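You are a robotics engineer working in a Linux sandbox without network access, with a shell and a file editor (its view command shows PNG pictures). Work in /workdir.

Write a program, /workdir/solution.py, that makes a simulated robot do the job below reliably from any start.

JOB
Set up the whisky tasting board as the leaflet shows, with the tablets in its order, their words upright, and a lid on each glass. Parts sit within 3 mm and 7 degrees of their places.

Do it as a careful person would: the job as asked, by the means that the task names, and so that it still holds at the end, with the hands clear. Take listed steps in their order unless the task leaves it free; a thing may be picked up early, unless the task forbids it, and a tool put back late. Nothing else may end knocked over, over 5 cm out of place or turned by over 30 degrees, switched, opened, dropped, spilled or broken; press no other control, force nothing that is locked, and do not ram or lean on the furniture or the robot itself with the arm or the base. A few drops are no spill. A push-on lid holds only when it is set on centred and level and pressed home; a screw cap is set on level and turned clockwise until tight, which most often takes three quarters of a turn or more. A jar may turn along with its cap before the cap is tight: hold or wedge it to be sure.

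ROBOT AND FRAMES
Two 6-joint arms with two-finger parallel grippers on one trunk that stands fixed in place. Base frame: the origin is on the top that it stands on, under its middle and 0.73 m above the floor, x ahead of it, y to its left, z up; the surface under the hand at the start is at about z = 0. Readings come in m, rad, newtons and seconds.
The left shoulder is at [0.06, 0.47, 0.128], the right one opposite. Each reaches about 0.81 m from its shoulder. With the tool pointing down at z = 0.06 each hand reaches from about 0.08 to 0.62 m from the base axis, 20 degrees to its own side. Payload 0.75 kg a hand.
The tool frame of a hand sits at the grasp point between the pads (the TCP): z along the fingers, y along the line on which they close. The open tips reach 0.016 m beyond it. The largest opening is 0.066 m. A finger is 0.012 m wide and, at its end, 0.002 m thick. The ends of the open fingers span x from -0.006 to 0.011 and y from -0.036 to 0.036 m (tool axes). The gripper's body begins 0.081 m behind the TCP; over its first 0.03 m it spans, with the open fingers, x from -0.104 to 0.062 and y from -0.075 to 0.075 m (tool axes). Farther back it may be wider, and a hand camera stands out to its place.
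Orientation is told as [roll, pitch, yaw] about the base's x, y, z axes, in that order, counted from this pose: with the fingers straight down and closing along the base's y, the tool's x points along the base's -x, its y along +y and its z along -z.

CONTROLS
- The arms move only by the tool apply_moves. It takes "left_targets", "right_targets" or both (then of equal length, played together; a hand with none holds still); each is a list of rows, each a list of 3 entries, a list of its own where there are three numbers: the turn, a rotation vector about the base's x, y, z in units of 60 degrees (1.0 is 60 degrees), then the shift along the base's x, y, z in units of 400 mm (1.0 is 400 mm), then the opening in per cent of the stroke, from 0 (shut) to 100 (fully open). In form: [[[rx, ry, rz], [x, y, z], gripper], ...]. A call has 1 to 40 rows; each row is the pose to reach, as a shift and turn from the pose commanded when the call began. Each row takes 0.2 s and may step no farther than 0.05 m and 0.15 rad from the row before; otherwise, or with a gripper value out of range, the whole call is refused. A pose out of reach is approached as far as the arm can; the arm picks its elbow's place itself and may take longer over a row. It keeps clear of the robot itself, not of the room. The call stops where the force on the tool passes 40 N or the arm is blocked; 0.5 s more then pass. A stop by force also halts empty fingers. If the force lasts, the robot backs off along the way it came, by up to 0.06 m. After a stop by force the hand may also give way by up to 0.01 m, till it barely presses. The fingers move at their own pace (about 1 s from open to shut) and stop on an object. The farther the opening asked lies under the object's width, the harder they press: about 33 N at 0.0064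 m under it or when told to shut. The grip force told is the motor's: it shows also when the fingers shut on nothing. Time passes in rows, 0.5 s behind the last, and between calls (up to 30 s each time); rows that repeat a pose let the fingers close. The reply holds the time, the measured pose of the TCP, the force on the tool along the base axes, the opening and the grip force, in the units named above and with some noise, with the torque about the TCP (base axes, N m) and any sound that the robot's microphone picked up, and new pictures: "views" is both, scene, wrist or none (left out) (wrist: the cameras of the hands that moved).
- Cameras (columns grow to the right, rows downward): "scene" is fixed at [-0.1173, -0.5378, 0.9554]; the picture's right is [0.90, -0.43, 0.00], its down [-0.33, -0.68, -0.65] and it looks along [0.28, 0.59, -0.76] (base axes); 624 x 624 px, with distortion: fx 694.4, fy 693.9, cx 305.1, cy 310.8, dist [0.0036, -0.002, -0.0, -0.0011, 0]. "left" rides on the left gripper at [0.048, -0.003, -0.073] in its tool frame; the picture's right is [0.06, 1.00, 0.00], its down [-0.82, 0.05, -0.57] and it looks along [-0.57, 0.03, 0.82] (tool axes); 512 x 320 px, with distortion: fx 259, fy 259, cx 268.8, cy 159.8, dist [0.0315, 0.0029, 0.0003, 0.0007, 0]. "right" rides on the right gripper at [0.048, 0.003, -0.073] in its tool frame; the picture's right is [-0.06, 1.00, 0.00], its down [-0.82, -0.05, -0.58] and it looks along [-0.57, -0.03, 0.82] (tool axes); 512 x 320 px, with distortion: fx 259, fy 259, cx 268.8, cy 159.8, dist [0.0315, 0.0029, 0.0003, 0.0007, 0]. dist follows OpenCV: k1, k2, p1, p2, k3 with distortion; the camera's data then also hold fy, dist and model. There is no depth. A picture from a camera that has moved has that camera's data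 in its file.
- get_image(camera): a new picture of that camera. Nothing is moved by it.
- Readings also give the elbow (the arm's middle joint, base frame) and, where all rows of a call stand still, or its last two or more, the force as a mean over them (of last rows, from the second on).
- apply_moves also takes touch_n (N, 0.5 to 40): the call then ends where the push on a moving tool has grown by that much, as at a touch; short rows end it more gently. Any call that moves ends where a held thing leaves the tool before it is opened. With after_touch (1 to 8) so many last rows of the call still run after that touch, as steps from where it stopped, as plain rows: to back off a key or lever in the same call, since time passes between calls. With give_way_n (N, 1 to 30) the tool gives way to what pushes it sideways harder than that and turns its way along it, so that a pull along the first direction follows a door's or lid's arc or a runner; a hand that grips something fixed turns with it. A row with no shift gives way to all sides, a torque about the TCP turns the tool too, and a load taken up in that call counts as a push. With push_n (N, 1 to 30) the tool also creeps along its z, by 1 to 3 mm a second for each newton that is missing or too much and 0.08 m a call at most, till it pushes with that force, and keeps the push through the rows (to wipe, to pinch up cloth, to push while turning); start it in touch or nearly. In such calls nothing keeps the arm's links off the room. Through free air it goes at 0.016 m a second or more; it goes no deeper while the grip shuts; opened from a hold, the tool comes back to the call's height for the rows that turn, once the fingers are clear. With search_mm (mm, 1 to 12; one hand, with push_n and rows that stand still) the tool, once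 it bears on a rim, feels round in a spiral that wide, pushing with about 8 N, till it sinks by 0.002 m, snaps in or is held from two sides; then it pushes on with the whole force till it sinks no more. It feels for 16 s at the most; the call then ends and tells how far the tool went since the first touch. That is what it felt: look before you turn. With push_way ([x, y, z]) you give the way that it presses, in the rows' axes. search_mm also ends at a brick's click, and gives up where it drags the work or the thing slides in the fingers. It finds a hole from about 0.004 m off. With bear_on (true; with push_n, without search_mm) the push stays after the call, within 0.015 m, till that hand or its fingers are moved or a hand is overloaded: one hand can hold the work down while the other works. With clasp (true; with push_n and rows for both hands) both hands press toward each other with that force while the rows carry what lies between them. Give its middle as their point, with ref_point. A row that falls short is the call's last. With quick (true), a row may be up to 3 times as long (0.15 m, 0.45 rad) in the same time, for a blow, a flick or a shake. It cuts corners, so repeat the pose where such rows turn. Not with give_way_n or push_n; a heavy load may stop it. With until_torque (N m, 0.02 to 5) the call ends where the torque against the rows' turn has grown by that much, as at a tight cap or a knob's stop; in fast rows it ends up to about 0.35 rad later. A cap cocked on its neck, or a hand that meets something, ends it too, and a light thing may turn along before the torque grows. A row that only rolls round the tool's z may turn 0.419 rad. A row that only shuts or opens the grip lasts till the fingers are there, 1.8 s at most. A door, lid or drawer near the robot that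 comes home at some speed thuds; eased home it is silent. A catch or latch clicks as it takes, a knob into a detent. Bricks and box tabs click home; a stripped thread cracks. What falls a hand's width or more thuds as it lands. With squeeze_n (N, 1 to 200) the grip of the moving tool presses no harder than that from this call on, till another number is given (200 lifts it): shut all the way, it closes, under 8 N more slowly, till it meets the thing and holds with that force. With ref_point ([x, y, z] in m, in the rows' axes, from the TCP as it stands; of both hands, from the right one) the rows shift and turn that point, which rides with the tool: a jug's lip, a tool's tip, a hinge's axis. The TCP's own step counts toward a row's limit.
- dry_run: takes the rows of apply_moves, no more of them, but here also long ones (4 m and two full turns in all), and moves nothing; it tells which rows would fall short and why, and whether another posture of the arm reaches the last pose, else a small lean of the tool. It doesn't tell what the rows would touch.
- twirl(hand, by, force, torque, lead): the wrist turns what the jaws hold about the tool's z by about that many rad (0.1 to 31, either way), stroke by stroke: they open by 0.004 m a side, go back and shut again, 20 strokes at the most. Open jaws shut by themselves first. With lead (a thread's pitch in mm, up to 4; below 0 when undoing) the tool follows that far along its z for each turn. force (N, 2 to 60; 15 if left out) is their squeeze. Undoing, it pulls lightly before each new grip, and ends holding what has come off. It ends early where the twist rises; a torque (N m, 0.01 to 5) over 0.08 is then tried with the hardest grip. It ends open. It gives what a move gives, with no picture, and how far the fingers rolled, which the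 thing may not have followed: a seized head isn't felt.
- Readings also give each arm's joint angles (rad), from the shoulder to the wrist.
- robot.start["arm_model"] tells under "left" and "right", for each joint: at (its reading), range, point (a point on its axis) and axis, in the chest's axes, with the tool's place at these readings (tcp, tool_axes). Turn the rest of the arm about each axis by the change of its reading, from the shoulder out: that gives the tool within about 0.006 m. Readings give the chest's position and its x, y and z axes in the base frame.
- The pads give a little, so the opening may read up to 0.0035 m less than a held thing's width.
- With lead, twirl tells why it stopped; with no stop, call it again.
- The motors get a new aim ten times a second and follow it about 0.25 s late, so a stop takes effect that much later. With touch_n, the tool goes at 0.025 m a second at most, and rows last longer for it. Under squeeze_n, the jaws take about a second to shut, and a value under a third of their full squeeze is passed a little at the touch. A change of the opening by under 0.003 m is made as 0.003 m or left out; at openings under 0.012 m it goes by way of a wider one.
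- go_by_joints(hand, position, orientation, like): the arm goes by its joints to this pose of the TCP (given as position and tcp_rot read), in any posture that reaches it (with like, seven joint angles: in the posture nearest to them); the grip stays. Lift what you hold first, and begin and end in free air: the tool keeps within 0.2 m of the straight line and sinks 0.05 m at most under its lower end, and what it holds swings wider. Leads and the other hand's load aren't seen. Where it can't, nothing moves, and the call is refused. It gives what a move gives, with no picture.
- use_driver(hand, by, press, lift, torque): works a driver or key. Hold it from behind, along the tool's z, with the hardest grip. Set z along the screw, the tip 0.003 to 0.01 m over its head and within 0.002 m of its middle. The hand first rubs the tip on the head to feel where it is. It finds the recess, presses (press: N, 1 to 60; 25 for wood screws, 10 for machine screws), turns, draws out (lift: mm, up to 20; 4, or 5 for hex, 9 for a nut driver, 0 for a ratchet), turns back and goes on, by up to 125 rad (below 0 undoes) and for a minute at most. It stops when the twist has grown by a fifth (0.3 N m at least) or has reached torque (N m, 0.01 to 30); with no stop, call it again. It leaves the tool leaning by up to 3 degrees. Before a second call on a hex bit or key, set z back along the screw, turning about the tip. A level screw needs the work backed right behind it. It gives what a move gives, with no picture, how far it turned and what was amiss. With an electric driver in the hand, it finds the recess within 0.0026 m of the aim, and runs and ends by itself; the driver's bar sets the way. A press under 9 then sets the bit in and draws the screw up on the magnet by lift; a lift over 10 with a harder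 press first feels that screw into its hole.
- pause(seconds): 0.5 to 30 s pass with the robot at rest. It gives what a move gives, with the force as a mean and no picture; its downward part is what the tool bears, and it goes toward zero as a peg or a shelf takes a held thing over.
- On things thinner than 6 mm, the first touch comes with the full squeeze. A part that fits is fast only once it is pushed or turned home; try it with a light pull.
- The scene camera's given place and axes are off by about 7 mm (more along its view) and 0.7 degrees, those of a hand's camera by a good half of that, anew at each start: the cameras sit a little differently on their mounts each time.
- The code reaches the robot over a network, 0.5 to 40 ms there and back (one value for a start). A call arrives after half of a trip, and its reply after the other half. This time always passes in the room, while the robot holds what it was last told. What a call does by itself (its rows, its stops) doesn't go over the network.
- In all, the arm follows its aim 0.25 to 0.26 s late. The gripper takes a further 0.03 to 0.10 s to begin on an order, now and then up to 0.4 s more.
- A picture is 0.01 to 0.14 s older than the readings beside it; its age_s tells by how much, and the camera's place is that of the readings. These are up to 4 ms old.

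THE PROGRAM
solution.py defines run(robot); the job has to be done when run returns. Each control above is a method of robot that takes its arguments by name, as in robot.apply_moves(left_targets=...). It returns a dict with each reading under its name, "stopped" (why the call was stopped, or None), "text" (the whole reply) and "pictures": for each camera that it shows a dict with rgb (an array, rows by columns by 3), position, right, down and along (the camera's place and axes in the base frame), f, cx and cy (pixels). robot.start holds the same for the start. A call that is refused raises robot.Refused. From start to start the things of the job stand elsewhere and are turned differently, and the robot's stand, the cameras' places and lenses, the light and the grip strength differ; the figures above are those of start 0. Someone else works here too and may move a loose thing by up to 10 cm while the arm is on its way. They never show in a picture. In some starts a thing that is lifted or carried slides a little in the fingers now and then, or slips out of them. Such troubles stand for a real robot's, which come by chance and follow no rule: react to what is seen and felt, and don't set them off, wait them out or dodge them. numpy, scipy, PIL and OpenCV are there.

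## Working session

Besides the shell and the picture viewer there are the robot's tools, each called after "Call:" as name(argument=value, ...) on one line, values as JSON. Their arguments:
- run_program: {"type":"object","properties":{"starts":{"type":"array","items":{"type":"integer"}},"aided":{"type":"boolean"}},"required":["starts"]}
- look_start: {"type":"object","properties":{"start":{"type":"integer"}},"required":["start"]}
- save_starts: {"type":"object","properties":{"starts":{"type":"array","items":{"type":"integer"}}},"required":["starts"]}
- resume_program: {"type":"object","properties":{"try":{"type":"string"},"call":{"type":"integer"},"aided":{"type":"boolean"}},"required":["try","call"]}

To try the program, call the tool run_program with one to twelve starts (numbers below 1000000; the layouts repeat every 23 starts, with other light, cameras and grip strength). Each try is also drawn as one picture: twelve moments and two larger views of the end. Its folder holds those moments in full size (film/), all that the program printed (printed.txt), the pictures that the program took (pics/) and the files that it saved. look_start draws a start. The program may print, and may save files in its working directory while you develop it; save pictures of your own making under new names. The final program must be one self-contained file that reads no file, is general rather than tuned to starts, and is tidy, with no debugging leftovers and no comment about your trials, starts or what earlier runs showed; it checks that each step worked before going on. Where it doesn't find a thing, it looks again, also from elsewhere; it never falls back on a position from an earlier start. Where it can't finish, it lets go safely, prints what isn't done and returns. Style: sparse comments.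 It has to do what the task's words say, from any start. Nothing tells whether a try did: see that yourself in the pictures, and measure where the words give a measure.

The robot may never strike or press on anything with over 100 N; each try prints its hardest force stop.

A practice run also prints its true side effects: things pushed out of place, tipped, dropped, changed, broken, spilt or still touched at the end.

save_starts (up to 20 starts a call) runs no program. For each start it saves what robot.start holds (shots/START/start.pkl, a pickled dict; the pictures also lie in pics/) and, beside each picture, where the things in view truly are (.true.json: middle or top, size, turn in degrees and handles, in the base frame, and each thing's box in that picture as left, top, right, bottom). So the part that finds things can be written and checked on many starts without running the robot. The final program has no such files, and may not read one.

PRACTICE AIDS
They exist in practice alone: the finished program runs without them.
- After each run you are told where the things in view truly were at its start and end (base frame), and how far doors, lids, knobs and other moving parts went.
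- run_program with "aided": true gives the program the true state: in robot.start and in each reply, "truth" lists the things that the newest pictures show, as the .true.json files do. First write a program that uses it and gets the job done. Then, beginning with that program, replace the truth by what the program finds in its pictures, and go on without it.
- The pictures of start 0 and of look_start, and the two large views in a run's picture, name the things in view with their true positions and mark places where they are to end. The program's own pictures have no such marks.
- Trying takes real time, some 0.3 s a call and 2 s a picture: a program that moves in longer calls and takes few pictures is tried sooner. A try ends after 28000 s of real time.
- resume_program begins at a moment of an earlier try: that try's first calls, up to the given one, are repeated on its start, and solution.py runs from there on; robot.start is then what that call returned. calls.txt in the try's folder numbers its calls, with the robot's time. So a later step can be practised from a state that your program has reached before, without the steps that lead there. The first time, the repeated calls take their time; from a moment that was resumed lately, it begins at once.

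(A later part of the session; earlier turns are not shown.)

```bash
cd /workdir && cat src/d_view.py src/e_shapes.py
```

```text
# ---------------------------------------------------------------- pictures

STEP, FALL, RISE, DARK_LINE, ANY_LINE = range(5)
FINGER_OUTLINE = np.array([[20.3, 29.0, -45], [8.7, 0.2, 15.6], [-1.15, -0.2, 14.5], [-23.3, 6.0, -45]]) * MM


def sample(image, uv):
    flat = uv.astype(np.float32).reshape(uv.shape[0], -1, 2)
    values = cv2.remap(image, flat, None, cv2.INTER_LINEAR, borderMode=cv2.BORDER_REPLICATE)
    return values.reshape(uv.shape[:-1] + image.shape[2:])


def blur(image, sigma):
    return cv2.GaussianBlur(image, (0, 0), sigma)


def finger_outlines(width):
    return [(FINGER_OUTLINE + [0, width / 2, 0]) * [1, side, 1] for side in (1, -1)]


def contrast(change, colour):
    """Strength of a change of colour; one of hue counts more than one of light."""
    level = norm(colour, axis=-1) + 25
    light = (change * colour).sum(-1) / (level - 24.9)
    return np.sqrt(0.6 * light ** 2 + 6 * np.maximum((change ** 2).sum(-1) - light ** 2, 0)) / level


class View:
    """A picture of a hand camera with the readings that go with it."""

    def __init__(self, arm, picture):
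        self.arm, self.joints, self.width = arm, arm.joints, arm.width
        self.image = blur(picture["rgb"].astype(np.float32), 0.7)
        self.focal = np.array([picture["f"], picture.get("fy", picture["f"])], np.float32)
        self.centre = np.array([picture["cx"], picture["cy"]], np.float32)
        self.lens = np.float32(picture["dist"])
        self.size = np.array(self.image.shape[1::-1])
        self.maps = {}
        self.place()

    def place(self):
        """Takes over the arm's present calibration."""
        self.tool = self.arm.true_pose(self.joints)
        self.pose = self.tool @ self.arm.mount
        self.free = np.ones(self.image.shape[:2], np.uint8)
        for outline in finger_outlines(self.width):
            self.hide(carry(self.tool, outline), 4)
        if self.width < 25 * MM:
            self.free[150:] = 0

    def hide(self, points, margin):
        """Leaves out the part of the picture that a convex thing covers."""
        points = carry(inverse(self.pose), points)
        points = points[points[:, 2] > 8 * MM]
        if len(points) > 2:
            hull = cv2.convexHull(np.clip(self.pixels(points), -4000, 4000).astype(np.int32))
            cv2.fillConvexPoly(self.free, hull, 0)
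            cv2.polylines(self.free, [hull], True, 0, 2 * margin)

    def pixels(self, points):
        """Where points given in the camera's frame show."""
        z = np.maximum(points[..., 2], 1e-3)
        x, y = points[..., 0] / z, points[..., 1] / z
        k1, k2, p1, p2, _ = self.lens
        rr = np.minimum(x * x + y * y, 3)
        gain = 1 + rr * (k1 + rr * k2) + 2 * (p1 * y + p2 * x)
        return np.stack([x * gain + p2 * rr, y * gain + p1 * rr], -1) * self.focal + self.centre

    def project(self, points):
        return self.pixels(carry(inverse(self.pose), points))

    def shows(self, uv):
        inside = (uv[..., 0] > 2) & (uv[..., 1] > 2) & (uv[..., 0] < self.size[0] - 3) & (uv[..., 1] < self.size[1] - 3)
        u, v = (np.where(inside, uv[..., i] + 0.5, 0).astype(np.int32) for i in (0, 1))
        return inside & (self.free[v, u] > 0)

    def edges_near(self, uv, normals, kinds, scale, spread):
        """How far along each normal the nearest fitting edge lies, and how clear it is."""
        half = np.where(kinds >= DARK_LINE, np.clip(1.1 * MM * scale, 1.5, 6), 0.5)[:, None, None]
        ticks = np.arange(-2.5 * spread - 1.5, 2.5 * spread + 1.6, 0.5)
        spots = uv[:, None] + normals[:, None] * ticks[:, None]
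        along = normals[:, None, ::-1] * [1, -1]

        def strip(across):
            return sum(sample(self.image, spots + normals[:, None] * across + along * k) for k in (-1, 0, 1)) / 3

        before, after = strip(-half), strip(half)
        colour = (before + after).mean(1, keepdims=True) / 2
        fall = (before - after)[..., 0] / (colour[..., 0] + 15)
        kind = kinds[:, None]
        strength = np.select([kind == FALL, kind == RISE], [fall, -fall], contrast(before - after, colour))
        if (kinds >= DARK_LINE).any():
            middle = (strip(-half / 3) + strip(half / 3)).mean(-1) / 2
            level = colour.mean(-1) + 15
            dip, uneven = ((before + after).mean(-1) / 2 - middle) / level, 0.3 * abs((before - after).mean(-1)) / level
            strength = np.select([kind == DARK_LINE, kind == ANY_LINE], [(dip - uneven) / 2, (abs(dip) - uneven) / 2], strength)
        low, mid, high = strength[:, :-2], strength[:, 1:-1], strength[:, 2:]
        peaks = (mid >= low) & (mid > high) & (mid > 0.015)
        merit = peaks * np.sqrt(np.clip(mid, 0, 0.2)) * np.exp(-0.5 * (ticks[1:-1] / spread / 1.5) ** 2)
        pick = np.arange(len(uv)), merit.argmax(1)
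        low, mid, high = low[pick], mid[pick], high[pick]
        offsets = ticks[1:-1][pick[1]] + 0.25 * (low - high) / np.minimum(low - 2 * mid + high, -1e-6)
        return offsets * peaks[pick], peaks[pick] * np.clip(mid / 0.06, 0, 1)

    def edge_map(self, lines, tolerance):
        """For eight directions, how clear an edge or a dark line there is near each pixel."""
        if (lines, tolerance) not in self.maps:
            image = self.image
            if lines:
                grey = image.mean(-1)
                xx, xy, yy = (cv2.Sobel(grey, -1, a, 2 - a) / 4 for a in (2, 1, 0))
                strength = np.maximum(np.sqrt((xx - yy) ** 2 + 4 * xy ** 2) - 0.5 * np.maximum(-xx - yy, 0) * 4, 0)
                strength *= (xx + yy > 0) / (blur(grey, 2) + 15) / 0.1
            else:
                dx, dy = cv2.Sobel(image, -1, 1, 0) / 8, cv2.Sobel(image, -1, 0, 1) / 8
                xx, yy = contrast(dx, image) ** 2, contrast(dy, image) ** 2
                xy = (contrast(dx + dy, image) ** 2 - xx - yy) / 2
                xx, xy, yy = blur(xx, 0.8), blur(xy, 0.8), blur(yy, 0.8)
                strength = ((xx - yy) ** 2 + 4 * xy ** 2) ** 0.25 / 0.08
            strength = np.clip(strength * 1.15 - 0.15, 0, 1) * self.free
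            double = np.arctan2(2 * xy, xx - yy)
            disc = cv2.getStructuringElement(cv2.MORPH_ELLIPSE, (2 * tolerance + 1,) * 2)
            layers = []
            for k in range(8):
                layer = strength * np.clip(2.5 * np.cos(double - k * np.pi / 4) - 1.2, 0, 1)
                layer = blur(cv2.dilate(layer, disc), 0.6 * tolerance)
                layers.append(255 * layer * (1 - 0.7 * blur(layer, 4 + 2 * tolerance)))
            self.maps[lines, tolerance] = np.array(layers).astype(np.uint8)
        return self.maps[lines, tolerance]


# ---------------------------------------------------------------- outlines and their fit

class Outline:
    """The edges that a shape shows from a given eye point."""

    def __init__(self):
        self.creases, self.flanks, self.tubes = np.zeros((0, 15)), np.zeros((0, 5)), np.zeros((0, 8))

    def sweep(self, corners, origins, outward, up, kind=STEP, inner=False):
        """Adds the creases of an anticlockwise profile at each station; inner ones show within the silhouette too."""
        corners = np.array(corners, float) * MM
        sides = unit(np.diff(corners, axis=0))[:, ::-1] * [1, -1]
        axes = np.stack(np.broadcast_arrays(outward, up, origins)[:2], 1)
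        for corner, first, second in zip(corners[1:-1], sides, sides[1:]):
            parts = [origins + corner @ axes, np.cross(axes[:, 0], axes[:, 1]), first @ axes, second @ axes]
            flags = [kind, inner, first[0] * second[1] > first[1] * second[0]]
            self.creases = np.vstack([self.creases, np.c_[np.hstack(parts), np.tile(flags, (len(axes), 1))]])
        return self

    def rims(self, corners, count=40, centre=(0, 0, 0), **options):
        return self.sweep(corners, np.tile(np.array(centre, float) * MM, (count, 1)), circle(1, 0, count), Z, **options)

    def straight(self, corners, first, last, outward, up, count, **options):
        origins = np.linspace(first, last, count) * MM
        return self.sweep(corners, origins, np.array(outward, float), np.array(up, float), **options)

    def flank(self, profile, count, kind=STEP):
        """Adds the sides of a turned body with this profile of radii and heights."""
        points, tangents = along_curve(np.array(profile, float) * MM, count)
        self.flanks = np.vstack([self.flanks, np.c_[points, tangents[:, 1], -tangents[:, 0], np.full(count, kind)]])
        return self

    def tube(self, path, radius, count, kind=STEP):
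        points, tangents = along_curve(np.array(path, float) * MM, count)
        self.tubes = np.vstack([self.tubes, np.c_[points, tangents, np.tile([radius * MM, kind], (count, 1))]])
        return self

    def seen_from(self, eye):
        """Points on the edges, the outward normals of their planes of sight, and their kinds."""
        points, tangents, first, second = (self.creases[:, k:k + 3] for k in (0, 3, 6, 9))
        rays = points - eye
        front = [(rays * normal).sum(1) < 0 for normal in (first, second)]
        planes = unit(np.cross(rays, tangents))
        outward = np.where((front[0] & front[1])[:, None], first, first + second)
        planes *= np.sign((planes * outward).sum(1, keepdims=True))
        keep = np.where(front[0] == front[1], front[0] * self.creases[:, 13], self.creases[:, 14]) > 0
        found = [np.c_[points, planes, self.creases[:, 12]][keep]]
        r, z, nr, nz, kinds = self.flanks.T
        cosine = (nr * r - nz * (eye[2] - z)) / (nr * np.hypot(eye[0], eye[1]) + 1e-12)
        centres, radii = self.tubes[:, :3], self.tubes[:, 6:7]
        across = unit(np.cross(centres - eye, self.tubes[:, 3:6]))
        for side in (1, -1):
            angle = np.arctan2(eye[1], eye[0]) + side * np.arccos(np.clip(cosine, -1, 1))
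            c, s = np.cos(angle), np.sin(angle)
            found.append(np.c_[r * c, r * s, z, nr * c, nr * s, nz, kinds][abs(cosine) < 0.95])
            found.append(np.c_[centres + side * radii * across, side * across, self.tubes[:, 7]][(radii[:, 0] > 0) | (side > 0)])
        found = np.vstack(found)
        return found[:, :3], found[:, 3:6], found[:, 6].astype(int)


def along_curve(corners, count):
    lengths = np.r_[0, np.cumsum(norm(np.diff(corners, axis=0), axis=1))]
    curve = make_interp_spline(lengths, corners, min(2, len(corners) - 1))
    at = (np.arange(count) + 0.5) / count * lengths[-1]
    return curve(at), unit(curve(at, 1))


Fit = namedtuple("Fit", "pose support count weight")


def fit(outline, pose, views, play, pivot=None, spreads=(4, 3, 2, 1.5, 1, 1), start=None, cameras=None):
    """Draws an outline onto the edges in the views.

    play is how far the pose may be off, in degrees and mm about the pivot. The result tells what share
    of the edge points found an edge, how many were in sight, and how well they fix the pose.
    """
    pivot = pose if pivot is None else pivot
    local = inverse(pivot) @ pose
    prior = np.diag(1 / (np.array(play, float) * np.repeat([DEG, MM], 3)) ** 2)
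    change = np.zeros(6) if start is None else untwist(inverse(pivot) @ start @ inverse(local))
    for spread in spreads:
        placed, rows = twist(change) @ local, [np.zeros((0, 8))]
        for view, camera in zip(views, cameras or [view.pose for view in views]):
            T = inverse(camera) @ pivot @ placed
            points, planes, kinds = outline.seen_from(inverse(T)[:3, 3])
            seen, facing = carry(T, points), planes @ T[:3, :3].T
            uv = view.pixels(seen)
            ok = view.shows(uv) & (seen[:, 2] > 15 * MM)
            if ok.any():
                scale = view.focal[0] / seen[ok, 2]
                offsets, clarity = view.edges_near(uv[ok], unit(facing[ok, :2]), kinds[ok], scale, spread)
                lever, push = carry(placed, points[ok]) - change[3:], planes[ok] @ placed[:3, :3].T
                gain = scale / norm(facing[ok, :2], axis=1)
                rows.append(np.c_[np.c_[np.cross(lever, push), push] * gain[:, None], offsets, clarity])
        rows = np.vstack(rows)
        slopes, offsets, clarity = rows[:, :6], rows[:, 6], rows[:, 7]
        step = np.zeros(6)
        for width in np.array([2, 1.4, 1, 1, 1]) * spread * 0.6:
            trust = clarity / (1 + ((offsets - slopes @ step) / width) ** 2) ** 2 / (0.3 + 0.3 * spread) ** 2
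            weight = slopes.T @ (slopes * trust[:, None])
            step = np.linalg.solve(weight + prior, slopes.T @ (trust * offsets) - prior @ change)
        change = change + step
    hits = np.minimum(2 * clarity, 1) * (abs(offsets - slopes @ step) < spreads[-1])
    return Fit(pivot @ twist(change) @ local, hits.sum() / max(len(hits), 1), len(hits), weight)


def match(outline, pose, moves, views, tolerance, most=70):
    """For each move of a pose, how well the outline lies on edges, and in how many views."""
    total, sight = np.zeros((2, len(moves)))
    for view in views:
        back = inverse(view.pose)
        T = back @ pose
        points, planes, kinds = outline.seen_from(inverse(T)[:3, 3])
        keep = np.flatnonzero(kinds != ANY_LINE)
        keep = keep[np.linspace(0, len(keep) - 1, min(most, len(keep))).astype(int)]
        if T[2, 3] < 0.02 or (abs(view.pixels(carry(T, points)) - view.size / 2) > view.size / 2 + 60).any(1).all():
            continue
        facing = planes[keep] @ T[:3, :3].T
        layer = np.rint(np.arctan2(facing[:, 1], facing[:, 0]) / (np.pi / 8)).astype(int) % 8
        uv = view.pixels(carry(np.float32(back @ moves @ pose), np.float32(points[keep])))
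        ok = view.shows(uv)
        u, v = (np.where(ok, uv[..., i] + 0.5, 0).astype(np.int32) for i in (0, 1))
        for lines in set(kinds[keep] == DARK_LINE):
            values = view.edge_map(bool(lines), tolerance)[layer, v, u] * (ok & ((kinds[keep] == DARK_LINE) == lines))
            total += values.mean(1) / 255
        sight += ok.mean(1)
    return total, sight


# ---------------------------------------------------------------- the things, in mm

BOARD_TOP = 24
STATIONS = (-125, -45, 35)
GLASS_ROW, SLOT_ROW, JUG_SPOT = 18, -40, 122


def board_outline():
    outline = Outline()

    def border(x, y, half_x, half_y, step, side):
        for way, long, short in ((X, half_y, half_x), (Y, half_x, half_y)):
            for out in (way, -way):
                middle, run = np.array([x, y, BOARD_TOP]) + out * short, np.cross(Z, out) * (long - 2)
                outline.straight([(0, -1), (0, 0), (-1, 0)], middle - run, middle + run, out * side, Z,
                                 max(2, int(2 * long / step)), kind=FALL, inner=True)

    border(0, 0, 170, 56, 6, 1)
    for x, y, radius in [(x, GLASS_ROW, 27.5) for x in STATIONS] + [(JUG_SPOT, 0, 26.5)]:
        outline.sweep([(0, -1), (0, 0), (-1, 0)], (circle(radius, BOARD_TOP, 40) + [x, y, 0]) * MM,
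                      -circle(1, 0, 40), Z, kind=FALL, inner=True)
    for x in STATIONS:
        border(x, SLOT_ROW, 22.8, 3.8, 3.5, -1)
    return outline


def fingers_outline(width):
    outline = Outline()
    for corners in finger_outlines(width):
        for ends, count in zip(([0, 1], [1, 2], [2, 3]), (24, 6, 24)):
            outline.tube(corners[ends] / MM, 0, count)
    return outline


BOARD_OUTLINE = board_outline()


def ball_ring(radius, z, size, count=8):
    return np.c_[circle(radius, z, count), np.full(count, size)] * MM


class Kind:
    """What the parts of one sort share. A part's origin is the middle of its underside."""
    heading = None
    rests = ()


class Glass(Kind):
    name = "glass"
    height = 125 * MM
    outline = (Outline().tube(circle(20.2, 124.6, 40)[np.r_[:40, 0]], 0, 60, DARK_LINE)
               .flank([(13, 47), (22, 55), (27.9, 76), (23.6, 100), (20.8, 123)], 20, ANY_LINE))
    solids = [Solid(np.eye(4), 0, 0.1, 0.028), Solid(np.eye(4), 0.1, 0.125, 0.0235)]
    balls = np.vstack([beads((0, 0, 76, 29), (0, 0, 106, 26), 2), beads((0, 0, 15, 8), (0, 0, 45, 16), 2), ball_ring(22, 4, 4, 12)])


class Lid(Kind):
    name = "lid"
    height = 25 * MM
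    outline = (Outline().rims([(17, 5), (24, 5), (24, 8), (8, 8)], 48).flank([(8, 10), (8, 22)], 5)
               .rims([(8, 20), (8, 23.5), (6.5, 25), (0, 25)], 20))
    solids = [Solid(np.eye(4), 0, 0.008, 0.024), Solid(np.eye(4), 0, 0.025, 0.008)]
    balls = np.vstack([ball_ring(21, 6, 4, 12), ball_ring(13, 4, 4, 6)])


JUG_LIP = [(22 * np.cos(a), 22 * np.sin(a)) for a in np.radians(np.arange(-120, 121, 30))]
JUG_LIP = np.c_[[(-28, 0), (-26, -4.5), (-19, -12.5)] + JUG_LIP + [(-19, 12.5), (-26, 4.5), (-28, 0)], np.full(15, 67.3)]
JUG_HANDLE = [(26, 0, 62.5), (33, 0, 63.5), (39, 0, 58.5), (41.5, 0, 50), (39, 0, 41), (30, 0, 31)]


class Jug(Kind):
    name = "jug"
    height = 68 * MM
    heading = 2 * np.pi
    body = Outline().tube(circle(22, 67.3, 24)[np.r_[:24, 0]], 0, 40).flank([(25, 3), (25, 32)], 6)
    outline = (Outline().tube(JUG_LIP, 0, 60).flank([(25, 3), (25, 32)], 8).flank([(24.6, 36), (21.5, 53)], 4)
               .rims([(0, 0), (24, 0), (25, 1.5), (25, 30)], 30).tube(JUG_HANDLE, 3.2, 14))
    solids = [Solid(np.eye(4), 0, 0.068, 0.025), Solid(shift([0.0085, 0, 0]), 0.025, 0.068, 0.005, (0.0315, 0))]
    balls = np.vstack([ball_ring(20, 5, 5, 12), beads((0, 0, 26, 26), (0, 0, 50, 28), 2), beads((33, 0, 38, 10), (36, 0, 58, 10), 2)])


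def tablet_outline(bottom):
    """The edges of a tablet that stands this deep in a slot."""
    outline, bevel = Outline(), 0.6

    def section(a, b):
        corners = [(a, -b + bevel), (a, b - bevel), (a - bevel, b), (-a + bevel, b)]
        corners += [(-x, -y) for x, y in corners]
        return corners + corners[:2]

    outline.straight(section(22, 3), (0, 0, bottom + 2), (0, 0, 42), X, Y, 14)
    outline.straight(section(3, 22)[:6 if bottom else None], (-20, 0, 22), (20, 0, 22), Y, Z, 16)
    outline.straight(section(22, 22)[:6 if bottom else None], (0, -1.5, 22), (0, 1.5, 22), X, Z, 2)
    return outline


class Tablet(Kind):
    name = "tablet"
    height = 44 * MM
    heading = np.pi
    outline = tablet_outline(0)
    standing = tablet_outline(12)
    solids = [Solid(np.eye(4), 0, 0.044, 0, (0.022, 0.003))]
    balls = np.vstack([beads((-18, 0, z, 4), (18, 0, z, 4), 5) for z in (4, 22)])


LEAN = frame(turn(0, 63 * DEG))
LEAFLET = Outline()
for ends in ([(-205, 0, 0), (205, 0, 0)], [(-210, 5, 0), (-210, 292, 0)], [(210, 5, 0), (210, 292, 0)]):
    LEAFLET.tube(carry(LEAN, np.array(ends, float)), 0, 40)
LEAFLET_SOLIDS = [Solid(LEAN @ shift([0, 0.1485, 0]), -0.05, 0.001, 0, (0.21, 0.1485)), block((-0.21, 0.11, 0), (0.21, 0.2, 0.2))]
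LEAFLET_TABLETS = np.array([(-76, 61.5, 0), (-47.5, 57.5, 0), (-18.5, 52.5, 0)]) * MM
```

```bash
cd /workdir && cat src/f_calib.py src/g_scene.py src/h_motion.py; cat dev/lib.py dev/fake.py dev/wrap.py dev/build.py exp/survey.py tmp/s2.py tmp/s4.py
```

```text
# ---------------------------------------------------------------- calibration

# Joint offsets, camera mount and seat of an arm: how far each may be off.
ARM_PLAY = np.r_[[3 * DEG] * 6, [0.5 * DEG] * 3, [4 * MM] * 3, [0.6 * DEG] * 2, 1e-6, 6 * MM, 6 * MM, 2 * MM]
MODEL_NOISE = np.diag(np.repeat([0.03 * DEG, 0.15 * MM], 3) ** 2)

Sighting = namedtuple("Sighting", "arm joints seen root")


def sighting(view, found):
    """Where a fit about the camera puts a thing in the camera's frame, and how surely."""
    root = np.linalg.cholesky(inverse(inverse(found.weight + 100 * np.eye(6)) + MODEL_NOISE)).T
    return Sighting(view.arm, view.joints, inverse(view.pose) @ found.pose, root)


def sight_board(view, guesses, roughly):
    """Fits the board in one view. Roughly placed cameras are first turned till the outline matches."""
    fits = []
    for guess in guesses:
        if roughly:
            angles = np.arange(-8, 8.1) * DEG
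            turns = grid(angles, angles, np.arange(-6, 7, 2) * DEG, [0], [0], [0])
            moves = view.pose @ twist(turns) @ inverse(view.pose)
            guess = moves[match(BOARD_OUTLINE, guess, moves, [view], 2, 120)[0].argmax()] @ guess
        spreads = (5, 4, 3, 2, 1.5, 1, 1) if roughly else (3, 2, 1.5, 1, 1)
        fits.append(fit(BOARD_OUTLINE, guess, [view], (4, 4, 4, 15, 15, 15), view.pose, spreads))
    best = max(range(len(fits)), key=lambda i: fits[i].support * fits[i].count)
    found = fits[best]
    return (best, sighting(view, found)) if found.support > 0.75 and found.count > 120 else (None, None)


def sight_fingers(views):
    """Fits the open fingers in the mean of several views, in which all else blurs away."""
    view = copy.copy(views[0])
    view.image = np.mean([v.image for v in views], 0)
    view.free, view.maps = np.ones_like(view.free), {}
    outline = fingers_outline(np.mean([v.width for v in views]))
    offsets = np.arange(-10, 10.1) * MM
    moves = view.tool @ shift(grid(offsets, offsets, offsets[::2])) @ inverse(view.tool)
    guess = moves[match(outline, view.tool, moves, [view], 2)[0].argmax()] @ view.tool
    found = fit(outline, guess, [view], (0.7, 0.7, 0.7, 5, 5, 5), view.pose, (5, 4, 3, 2, 1.5, 1, 1))
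    note("fingers", view.arm.name, found.support, found.count)
    return sighting(view, found) if found.support > 0.7 else None


def calibrate(arms, board, sightings, fingers):
    """Finds the arms' errors from sightings of the board; returns the board's pose and each sighting's misfit."""
    groups = [[s for s in sightings if s.arm is arm] for arm in arms]
    tables = [[np.array(column) for column in list(zip(*group))[1:]] for group in groups]

    def adopt(x):
        for arm, errors in zip(arms, x[3:].reshape(len(arms), -1) * ARM_PLAY):
            arm.offsets, arm.mount = errors[:6], arm.given_mount @ twist(errors[6:12])
            arm.seat = shift(arm.shoulder) @ twist(errors[12:]) @ shift(-arm.shoulder)
        return board @ upright(0.01 * x[0], 0.01 * x[1], 0, 0.03 * x[2])

    def misfits(x):
        back, parts = inverse(adopt(x)), [np.zeros((0, 6))]
        for arm, table in zip(arms, tables):
            if table:
                joints, seen, roots = table
                parts.append(np.einsum("nij,nj->ni", roots, untwist(seen @ back @ arm.true_pose(joints) @ arm.mount)))
        return np.vstack(parts)

    def residuals(x):
        misfit = misfits(x)
        size = norm(misfit, axis=1, keepdims=True) + 1e-9
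        tips = [0.5 * s.root @ untwist(s.seen @ s.arm.mount) for s in fingers if s]
        return np.concatenate([(misfit * np.sqrt(6 * (np.hypot(size, 3) - 3)) / size).ravel(), *tips, x[3:]])

    x = least_squares(residuals, np.zeros(3 + len(arms) * len(ARM_PLAY)), max_nfev=40).x
    sizes = dict(zip(map(id, sum(groups, [])), norm(misfits(x), axis=1)))
    return adopt(x), np.array([sizes[id(s)] for s in sightings])


# ---------------------------------------------------------------- maps of the table

CELL = 3 * MM
MAP_X, MAP_Y = np.arange(-0.06, 0.78, CELL), np.arange(-0.62, 0.72, CELL)
MAP_XY = grid(MAP_X, MAP_Y).reshape(len(MAP_X), len(MAP_Y), 2)


def hues(colours):
    """Red and blue against green, on a log scale."""
    return np.log((colours[..., ::2] + 6) / (colours[..., 1:2] + 6))


def colours_at(view, points, steepness=0.0):
    """The colours that a view shows at the points, and where it shows them at least so steeply."""
    seen = carry(np.float32(inverse(view.pose)), np.float32(points))
    uv = view.pixels(seen)
    shown = view.shows(uv) & (seen[..., 2] > 0.02) & (view.pose[2, 3] - points[..., 2] > steepness * norm(seen, axis=-1))
    return sample(view.image, uv), shown


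def vote(views, height, test):
    """For each cell at this height, in how many views its colour passes the test, and how many show it."""
    points = np.dstack([MAP_XY, np.full(MAP_XY.shape[:2], height)])
    votes, counts = np.zeros((2,) + points.shape[:2], np.float32)
    for view in views:
        colours, shown = colours_at(view, points, 0.55)
        votes += shown * test(view, colours)
        counts += shown
    return votes, counts


def peaks(scores, spacing, count):
    """The highest cells of a map that lie at least so far apart."""
    scores, found = scores.copy(), []
    for _ in range(count):
        cell = np.unravel_index(scores.argmax(), scores.shape)
        found.append((scores[cell], MAP_XY[cell]))
        scores[norm(MAP_XY - MAP_XY[cell], axis=-1) < spacing] = -np.inf
    return found


def is_wood(view, colours):
    red, blue = np.moveaxis(hues(colours), -1, 0)
    return (red > 0.17) & (red < 0.5) & (blue < -0.3) & (colours[..., 0] > 70)


def guess_board(views):
    """The pose of the wooden oblong of the board's size, both ways round."""
    votes, counts = vote(views, BOARD_TOP * MM, is_wood)
    wood = votes / (counts + 0.5)
    ticks = np.arange(-70, 71) * CELL
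    best = (-np.inf,)
    for yaw in np.arange(0, 180, 4) * DEG:
        along, across = abs(grid(ticks, ticks) @ turn(2, yaw)[:2, :2]).T.reshape(2, len(ticks), -1)
        inside = (along < 0.17) & (across < 0.056)
        around = (along < 0.2) & (across < 0.086) & ~inside
        score, xy = peaks(cv2.filter2D(wood, -1, inside / inside.sum() - around / around.sum()), 0, 1)[0]
        best = max(best, (score, *xy, yaw))
    note("board guess", np.array(best))
    return [upright(*best[1:3], 0, best[3] + flip) for flip in (0, np.pi)]


# ---------------------------------------------------------------- finding things

TABLET_TINTS = {"yellow": (0.56, 0.39, 0.05), "red": (0.68, 0.18, 0.14), "blue": (0.2, 0.3, 0.5)}
STANDING_PLAY = (0.2, 0.2, 6, 4, 4, 1.5)


def steep_views(views, point, count=8):
    """The views that show a point best: from above and from near."""
    merits = []
    for view in views:
        seen = carry(inverse(view.pose), point[None])
        steepness = (view.pose[2, 3] - point[2]) / norm(seen)
        merits.append((seen[0, 2] > 0.02 and steepness > 0.55 and view.shows(view.pixels(seen))[0]) * steepness ** 2 / norm(seen))
    return [views[i] for i in np.argsort(merits)[::-1][:count] if merits[i] > 0]


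def scan(outline, poses, views, area, tolerance=2):
    """For each cell of an area, how well the outline matches there in the best of the poses, and which that is."""
    scores, picks = np.zeros(area.shape), np.zeros(area.shape, int)
    for i, j in grid(range(0, area.shape[0], 14), range(0, area.shape[1], 14)):
        tile = np.s_[i:i + 14, j:j + 14]
        cells = MAP_XY[tile][area[tile]]
        if len(cells):
            middle = cells.mean(0)
            moves = shift(np.c_[cells - middle, np.zeros(len(cells))])
            near = steep_views(views, np.r_[middle, outline.seen_from(Z)[0][:, 2].mean() * poses[0][2, 2] + poses[0][2, 3]])
            results = [match(outline, upright(*middle) @ pose, moves, near, tolerance) for pose in poses]
            results = np.array([total / (sight + 0.15 * len(near) + 0.3) for total, sight in results])
            scores[tile][area[tile]], picks[tile][area[tile]] = results.max(0), results.argmax(0)
    return scores, picks


def headings(count, span=2 * np.pi):
    return [upright(0, 0, 0, yaw) for yaw in np.arange(count) * span / count]


# ---------------------------------------------------------------- moving and looking round

CRUISE = 0.19


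class Hands:
    """Moves both arms through the known scene."""

    def __init__(self, robot):
        self.arms = [Arm(robot, name) for name in ("left", "right")]
        self.lens = {arm: View(arm, robot.start["pictures"][arm.name]) for arm in self.arms}
        self.scene = Scene()
        self.rng = np.random.default_rng(0)

    def other(self, arm):
        return self.arms[arm is self.arms[0]]

    def space(self, arm, opening=None, load=None, without=()):
        solids = self.scene.solids(without) + self.other(arm).base
        return Space(arm, solids, arm.opening if opening is None else opening, load)

    def park(self, arm):
        side = np.sign(arm.shoulder[1])
        spot = np.array([arm.shoulder[0] + 0.27, arm.shoulder[1] - side * 0.04, 0.29, 0, 0, 0])
        if norm(arm.state[:3] - spot[:3]) > 0.05:
            self.go(arm, spot)

    def go(self, arm, state, load=None, without=()):
        other = self.other(arm)
        if abs(other.state[1]) < 0.3 and abs(state[1] - arm.shoulder[1]) > 0.1:
            self.park(other)
        for _ in range(3):
            space = self.space(arm, load=load, without=without)
            space.solids += other.solids()
            way = space.route(arm.state, state, CRUISE if load is None else 0, steady=load is not None)
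            if way is None:
                raise Trouble("no free way for the %s arm" % arm.name)
            if not arm.follow(*way, 35 * MM if load is None else 22 * MM):
                return
            if load is not None:
                break
        raise Trouble("the %s arm was stopped on its way" % arm.name)

    def vantages(self, arm, targets, heights):
        """Free states round the targets, and how well the camera sees each target from them."""
        count = 3000
        low, high = targets.min(0) - 0.15, targets.max(0) + 0.15
        states = self.rng.uniform([*low[:2], heights[0], -2.6, -45 * DEG, 0], [*high[:2], heights[1], 2.6, 30 * DEG, 0], (count, 6))
        out = states[:, :2] - arm.shoulder[:2]
        states[:, 3] += np.arctan2(out[:, 1], out[:, 0])
        states = states[self.space(arm, FULL_OPENING).room(states) > 30 * MM]
        cameras = tool_pose(states) @ arm.mount
        seen = carry(inverse(cameras), targets)
        steep = (cameras[:, 2, 3:] - targets[:, 2]) / norm(seen, axis=-1)
        shown = self.lens[arm].shows(self.lens[arm].pixels(seen)) & (seen[..., 2] > 0.05)
        return states, shown * np.clip((steep - 0.55) / 0.3, 0, 1)

    def tour(self, arm, states):
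        views, states = [], list(states)
        arm.opening = FULL_OPENING
        while states:
            nearest = np.argmin([norm((s - arm.state) * STRIDE) for s in states])
            try:
                self.go(arm, states.pop(nearest))
                views.append(arm.look())
            except Trouble as trouble:
                note("tour", trouble)
                continue
        return views

    def look_over(self, arm, targets, count, heights=(0.2, 0.33)):
        """Takes views that between them show all targets from above."""
        states, quality = self.vantages(arm, targets, heights)
        need, chosen = np.ones(len(targets)), []
        for _ in range(min(count, len(states))):
            gain = quality @ need
            for i in chosen:
                gain *= np.clip(norm((states - states[i]) * STRIDE, axis=1) / 0.1, 0, 1)
            chosen.append(gain.argmax())
            need *= 1 - 0.7 * quality[chosen[-1]]
        return self.tour(arm, states[chosen])

    def look_at_board(self, arm, board, count):
        """Takes views of the board from postures that differ as much as they can."""
        targets = carry(board, BOARD_OUTLINE.creases[::4, :3])
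        states, quality = self.vantages(arm, targets, (0.17, 0.32))
        states = states[np.argsort(-np.minimum(3 * quality, 1).mean(1))[:50]]
        joints = arm.joints_for(tool_pose(states)) * [2, 2, 2, 1, 1.5, 0.5]
        chosen = [0]
        while len(chosen) < min(count, len(states)):
            chosen.append(np.min([norm(joints - joints[i], axis=1) for i in chosen], 0).argmax())
        return self.tour(arm, states[chosen])

    def look_round(self):
        views = []
        for arm, span, count in zip(self.arms[::-1], ((-0.27, 0.1), (0.0, 0.6)), (7, 12)):
            targets = grid(np.arange(0.02, 0.6, 0.03), np.arange(*span, 0.03), [0, 0.125])
            views += self.look_over(arm, targets, count)
        return views
import glob,pickle,sys,os,json,time
sys.path.insert(0,'/workdir/tmp')
from mo import montage
def note(*a):
    with np.printoptions(precision=2,suppress=True,linewidth=200): print(*['%.2f'%x if isinstance(x,float) else x for x in a])
for _f in sorted(glob.glob('/workdir/src/*.py')): exec(compile(open(_f).read(),_f,'exec'))
np.set_printoptions(precision=2,suppress=True,linewidth=200)
class Still:
    def __init__(s,start): s.start=start
def load(run):
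    L=pickle.load(open(glob.glob(f'/workdir/runs/{run}*/log.pkl')[0] if not os.path.exists(f'/workdir/runs/{run}/log.pkl') else f'/workdir/runs/{run}/log.pkl','rb'))
    for n,k,o in L:
        for p in o.get('pictures',{}).values():
            if p['rgb'].ndim<3: p['rgb']=cv2.imdecode(p['rgb'],1)
    return L
def shot(s): return pickle.load(open(f'/workdir/shots/{s}/start.pkl','rb'))
def truth(s):
    T={}
    for c in('scene','left','right'):
        for t in json.load(open(f'/workdir/shots/{s%23}/pics/000_{c}.true.json'))['things']: T[t['name'],tuple(t['centre'])]=t
    return list(T.values())
def views_of(L):
    R=Still(L[0][2]);A={h:Arm(R,h) for h in('left','right')};V=[]
    for i,(n,k,o) in enumerate(L):
        if n=='apply_moves':
            for h,p in o.get('pictures',{}).items():
                if h in A: A[h].read(o);v=View(A[h],p);v.i=i;v.o=o;V.append(v)
    return A,V
def bgr(v,gain=1): return np.clip(v.image[...,::-1]*gain,0,255).astype(np.uint8).copy()
def draw(im,v,outline,pose,k=1,col=(255,0,255),camera=None,off=(0,0)):
    T=inverse(v.pose if camera is None else camera)@pose;P,M,K=outline.seen_from(inverse(T)[:3,3]);uv=v.pixels(carry(T,P));ok=v.shows(uv)
    for u in uv[ok]: cv2.circle(im,tuple((((u-off+.5)*k-.5)*16).astype(int)),12,col,-1,cv2.LINE_AA,4)
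    return im
def crop(v,outline,pose,size=400,gain=1.3,camera=None,both=False):
    T=inverse(v.pose if camera is None else camera)@pose;uv=v.pixels(carry(T,outline.seen_from(inverse(T)[:3,3])[0]));uv=np.clip(uv,0,v.size);c=(uv.min(0)+uv.max(0))/2;R=np.ptp(uv,axis=0).max()*.6+4;k=size/2/R;off=c-R
    im=cv2.warpAffine(bgr(v,gain),np.array([[k,0,k*(.5-off[0])-.5],[0,k,k*(.5-off[1])-.5]]),(size,size),flags=cv2.INTER_CUBIC);raw=im.copy()
    draw(im,v,outline,pose,k,camera=camera,off=off);cv2.putText(im,str(getattr(v,'i','')),(3,14),0,.5,(0,255,255));return np.hstack([raw,im]) if both else im
def survey(k):
    A,V=views_of(load(f'010_start{k}'));B,c=pickle.load(open('/workdir/tmp/cal.pkl','rb'))[k]
    for h,a in A.items(): a.offsets,a.mount,a.seat=c[h]
    for v in V: v.place()
    return A,V,B
SURVEYS=(25,26,28,31,32,36,37,38,40,44)
def calibrated(run,k,upto=10**9):
    A,V=views_of(load(run));arms=list(A.values());b=[t for t in truth(k) if t['name']=='tasting board'][0];TB=upright(*b['centre'][:2],0,b['yaw']*DEG)
    W=[v for v in V if v.width>.06 and v.i<upto];S=[s for s in[sight_board(v,[TB],True)[1] for v in W] if s]
    F=[sight_fingers([v for v in W if v.arm is a]) for a in arms];B,m=calibrate(arms,TB,S,F)
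    for v in V: v.place();v.maps={}
    return A,V,B
def plane(views,T,us,vs,med=True):
    P=carry(T,grid(vs,us,[0])[:,[1,0,2]]).reshape(len(vs),len(us),3);C=[]
    for v in views:
        c,ok=colours_at(v,P,-1);C.append(np.where(ok[...,None],c,np.nan))
    return np.nan_to_num(np.nanmedian(C,0))[...,::-1].astype(np.uint8).copy()
import warnings;warnings.simplefilter('ignore')
# kinematic stand-in for quick syntax checks
exec(open('/workdir/dev/lib.py').read())
class Fake:
    class Refused(Exception): pass
    def __init__(s,k):
        s.start=shot(k);s.start['truth']=truth(k);s.cur=dict(s.start);s.n=0;s.rows=0
    def apply_moves(s,**k):
        s.n+=1
        for h in('left','right'):
            if h+'_targets' in k:
                r,p,g=k[h+'_targets'][-1];s.rows+=len(k[h+'_targets'])
                s.cur[h+'_position']=np.array(s.cur[h+'_position'])+np.array(p)*.4
                s.cur[h+'_tcp_rot']=(Rotation.from_rotvec(np.array(r)*60*DEG)*Rotation.from_euler('xyz',s.cur[h+'_tcp_rot'])).as_euler('xyz')
        return dict(s.cur,stopped=None)


# ---- development wrapper
import pickle as _pickle, traceback as _tb
_notes=[]
class _Rec:
    def __init__(s,r): s._r=r; s.start=r.start; s.Refused=r.Refused; s.log=[('start',{},dict(r.start))]
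    def __getattr__(s,n):
        f=getattr(s._r,n)
        def g(**k):
            try: o=f(**k)
            except s.Refused as e:
                s.log.append((n,k,{'refused':str(e)})); raise
            s.log.append((n,k,dict(o)))
            if 'truth' in o: s.truth=o['truth']
            return o
        return g
_rec=None
def note(*a):
    with np.printoptions(precision=2,suppress=True,linewidth=200):
        _notes.append('%d '%(len(_rec.log)-1 if _rec else 0)+' '.join('%.2f'%x if isinstance(x,float) else str(x) for x in a))
_run=run
def run(robot):
    global _rec
    _rec=_Rec(robot)
    try: _run(_rec)
    except Exception:
        _notes.append(_tb.format_exc()); raise
    finally:
        open('notes.txt','w').write('\n'.join(_notes)+'\n')
        for n,k,o in _rec.log:
            o.pop('text',None)
            if 'pictures' in o: o['pictures']={c:{a:(cv2.imencode('.png',b)[1] if a=='rgb' else b) for a,b in p.items()} for c,p in o['pictures'].items()}
        _pickle.dump(_rec.log,open('log.pkl','wb'))
"""build.py [final] | build.py exp FILE : writes solution.py"""
import sys,glob,re,json
src=sorted(glob.glob('/workdir/src/*.py'))
s=''.join(open(f).read() for f in src)
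if sys.argv[1:2]==['final']:
    s=re.sub(r'(?m)^ *note\(.*\n','',s)
else:
    if sys.argv[1:2]==['exp']:
        T={}
        for k in range(23):
            d={}
            for c in('scene','left','right'):
                for t in json.load(open(f'/workdir/shots/{k}/pics/000_{c}.true.json'))['things']: d[t['name'],tuple(t['centre'])]={a:t[a] for a in('name','centre','size','yaw','tilt','foot_top_z')}
            T[k]=list(d.values())
        s+='\nTRUTH=%r\n'%T+''.join(open(f).read() for f in sys.argv[2:])
    s+=open('/workdir/dev/wrap.py').read()
compile(s,'solution.py','exec')
open('/workdir/solution.py','w').write(s);print(len(s.splitlines()),'lines')
def run(robot):
    H=Hands(robot);V=H.look_round();note('round',len(V))
    tr=TRUTH[[k for k in TRUTH if any(t['centre']==u['centre'] and t['name']=='tasting board' for t in TRUTH[k] for u in robot.start['truth'])][0]];B=[t for t in tr if t['name']=='tasting board'][0]
    for a in H.arms: H.look_at_board(a,upright(*B['centre'][:2],0,B['yaw']*DEG),7)
exec(open('dev/lib.py').read())
import warnings;warnings.simplefilter('ignore')
def ortho(views,z):
    P=np.dstack([MAP_XY,np.full(MAP_XY.shape[:2],z)]);C=[]
    for v in views:
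        c,ok=colours_at(v,P,.55);C.append(np.where(ok[...,None],c,np.nan))
    return np.nan_to_num(np.nanmedian(C,0))[::-1,::-1,::-1].astype(np.uint8).copy()
ims=[];out={}
for k in(25,26,28,31,32,36,37,38,40,44):
    A,V=views_of(load(f'010_start{k}'));arms=list(A.values());t=time.time()
    G=guess_board(V[:19]);R=[sight_board(v,G,True) for v in V[:19]]
    for v in V: v.maps={}
    flips=[r[0] for r in R];flip=int(flips.count(1)>flips.count(0));S=[r[1] for r in R if r[0]==flip]+[sight_board(v,[G[flip]],True)[1] for v in V[19:]];S=[s for s in S if s]
    F=[sight_fingers([v for v in V if v.arm is a]) for a in arms];B,m=calibrate(arms,G[flip],S,F);n1=len(S)
    for v in V: v.place();v.maps={}
    S=[s for s in[sight_board(v,[B],False)[1] for v in V] if s];B,m=calibrate(arms,B,S,F)
    for v in V: v.place()
    b=[t for t in truth(k) if t['name']=='tasting board'][0]
    print(k,''.join('-' if f is None else str(f) for f in flips),n1,len(S),np.percentile(m,[50,90,100]),(B[:2,3]-b['centre'][:2])/MM,wrap(yaw_of(B)-b['yaw']*DEG)/DEG,time.time()-t)
    out[k]=B,{h:(a.offsets,a.mount,a.seat) for h,a in A.items()};ims.append(ortho(V,0.))
pickle.dump(out,open('tmp/cal.pkl','wb'))
montage(ims,'tmp/a.png',3,1.35)
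exec(open('dev/lib.py').read())
area=(MAP_XY[...,0]>0)&(MAP_XY[...,0]<.62)&(MAP_XY[...,1]>-.3)&(MAP_XY[...,1]<.58);ims=[]
for k in SURVEYS:
    A,V,B=survey(k);tr=truth(k)
    for K,O,n in((Glass,Glass.outline,'glass'),(Lid,Lid.outline,'lid'),(Jug,Jug.body,'jug')):
        t=time.time();sc,_=scan(O,[np.eye(4)],V,area);out=[]
        for s,xy in peaks(sc,.04,5 if n!='jug' else 3):
            d=min(norm(xy-u['centre'][:2]) for u in tr if u['name'].endswith(n) and 'sight' not in u['name'])
            vs=steep_views(V,np.r_[xy,K.height]);T=upright(*xy)
            if K is Jug:
                mv=np.array([T@H@inverse(T) for H in headings(36)]);tot=[match(K.outline,m@T,shift(grid([-.003,0,.003],[-.003,0,.003],[0])),vs,2)[0].max() for m in mv];T=mv[np.argmax(tot)]@T
            f=fit(K.outline,T,vs,STANDING_PLAY,spreads=(3,2,1.5,1,1));out.append('%s%.2f/%.2f'%('*' if d<.018 else ' ',s,f.support))
            if d<.018 and k in(26,40): ims+=[crop(v,K.outline,f.pose,220) for v in vs[:2]]
        print(k,n.ljust(5),'%.1fs'%(time.time()-t),*out)
montage(ims,'tmp/a.png',7)
```

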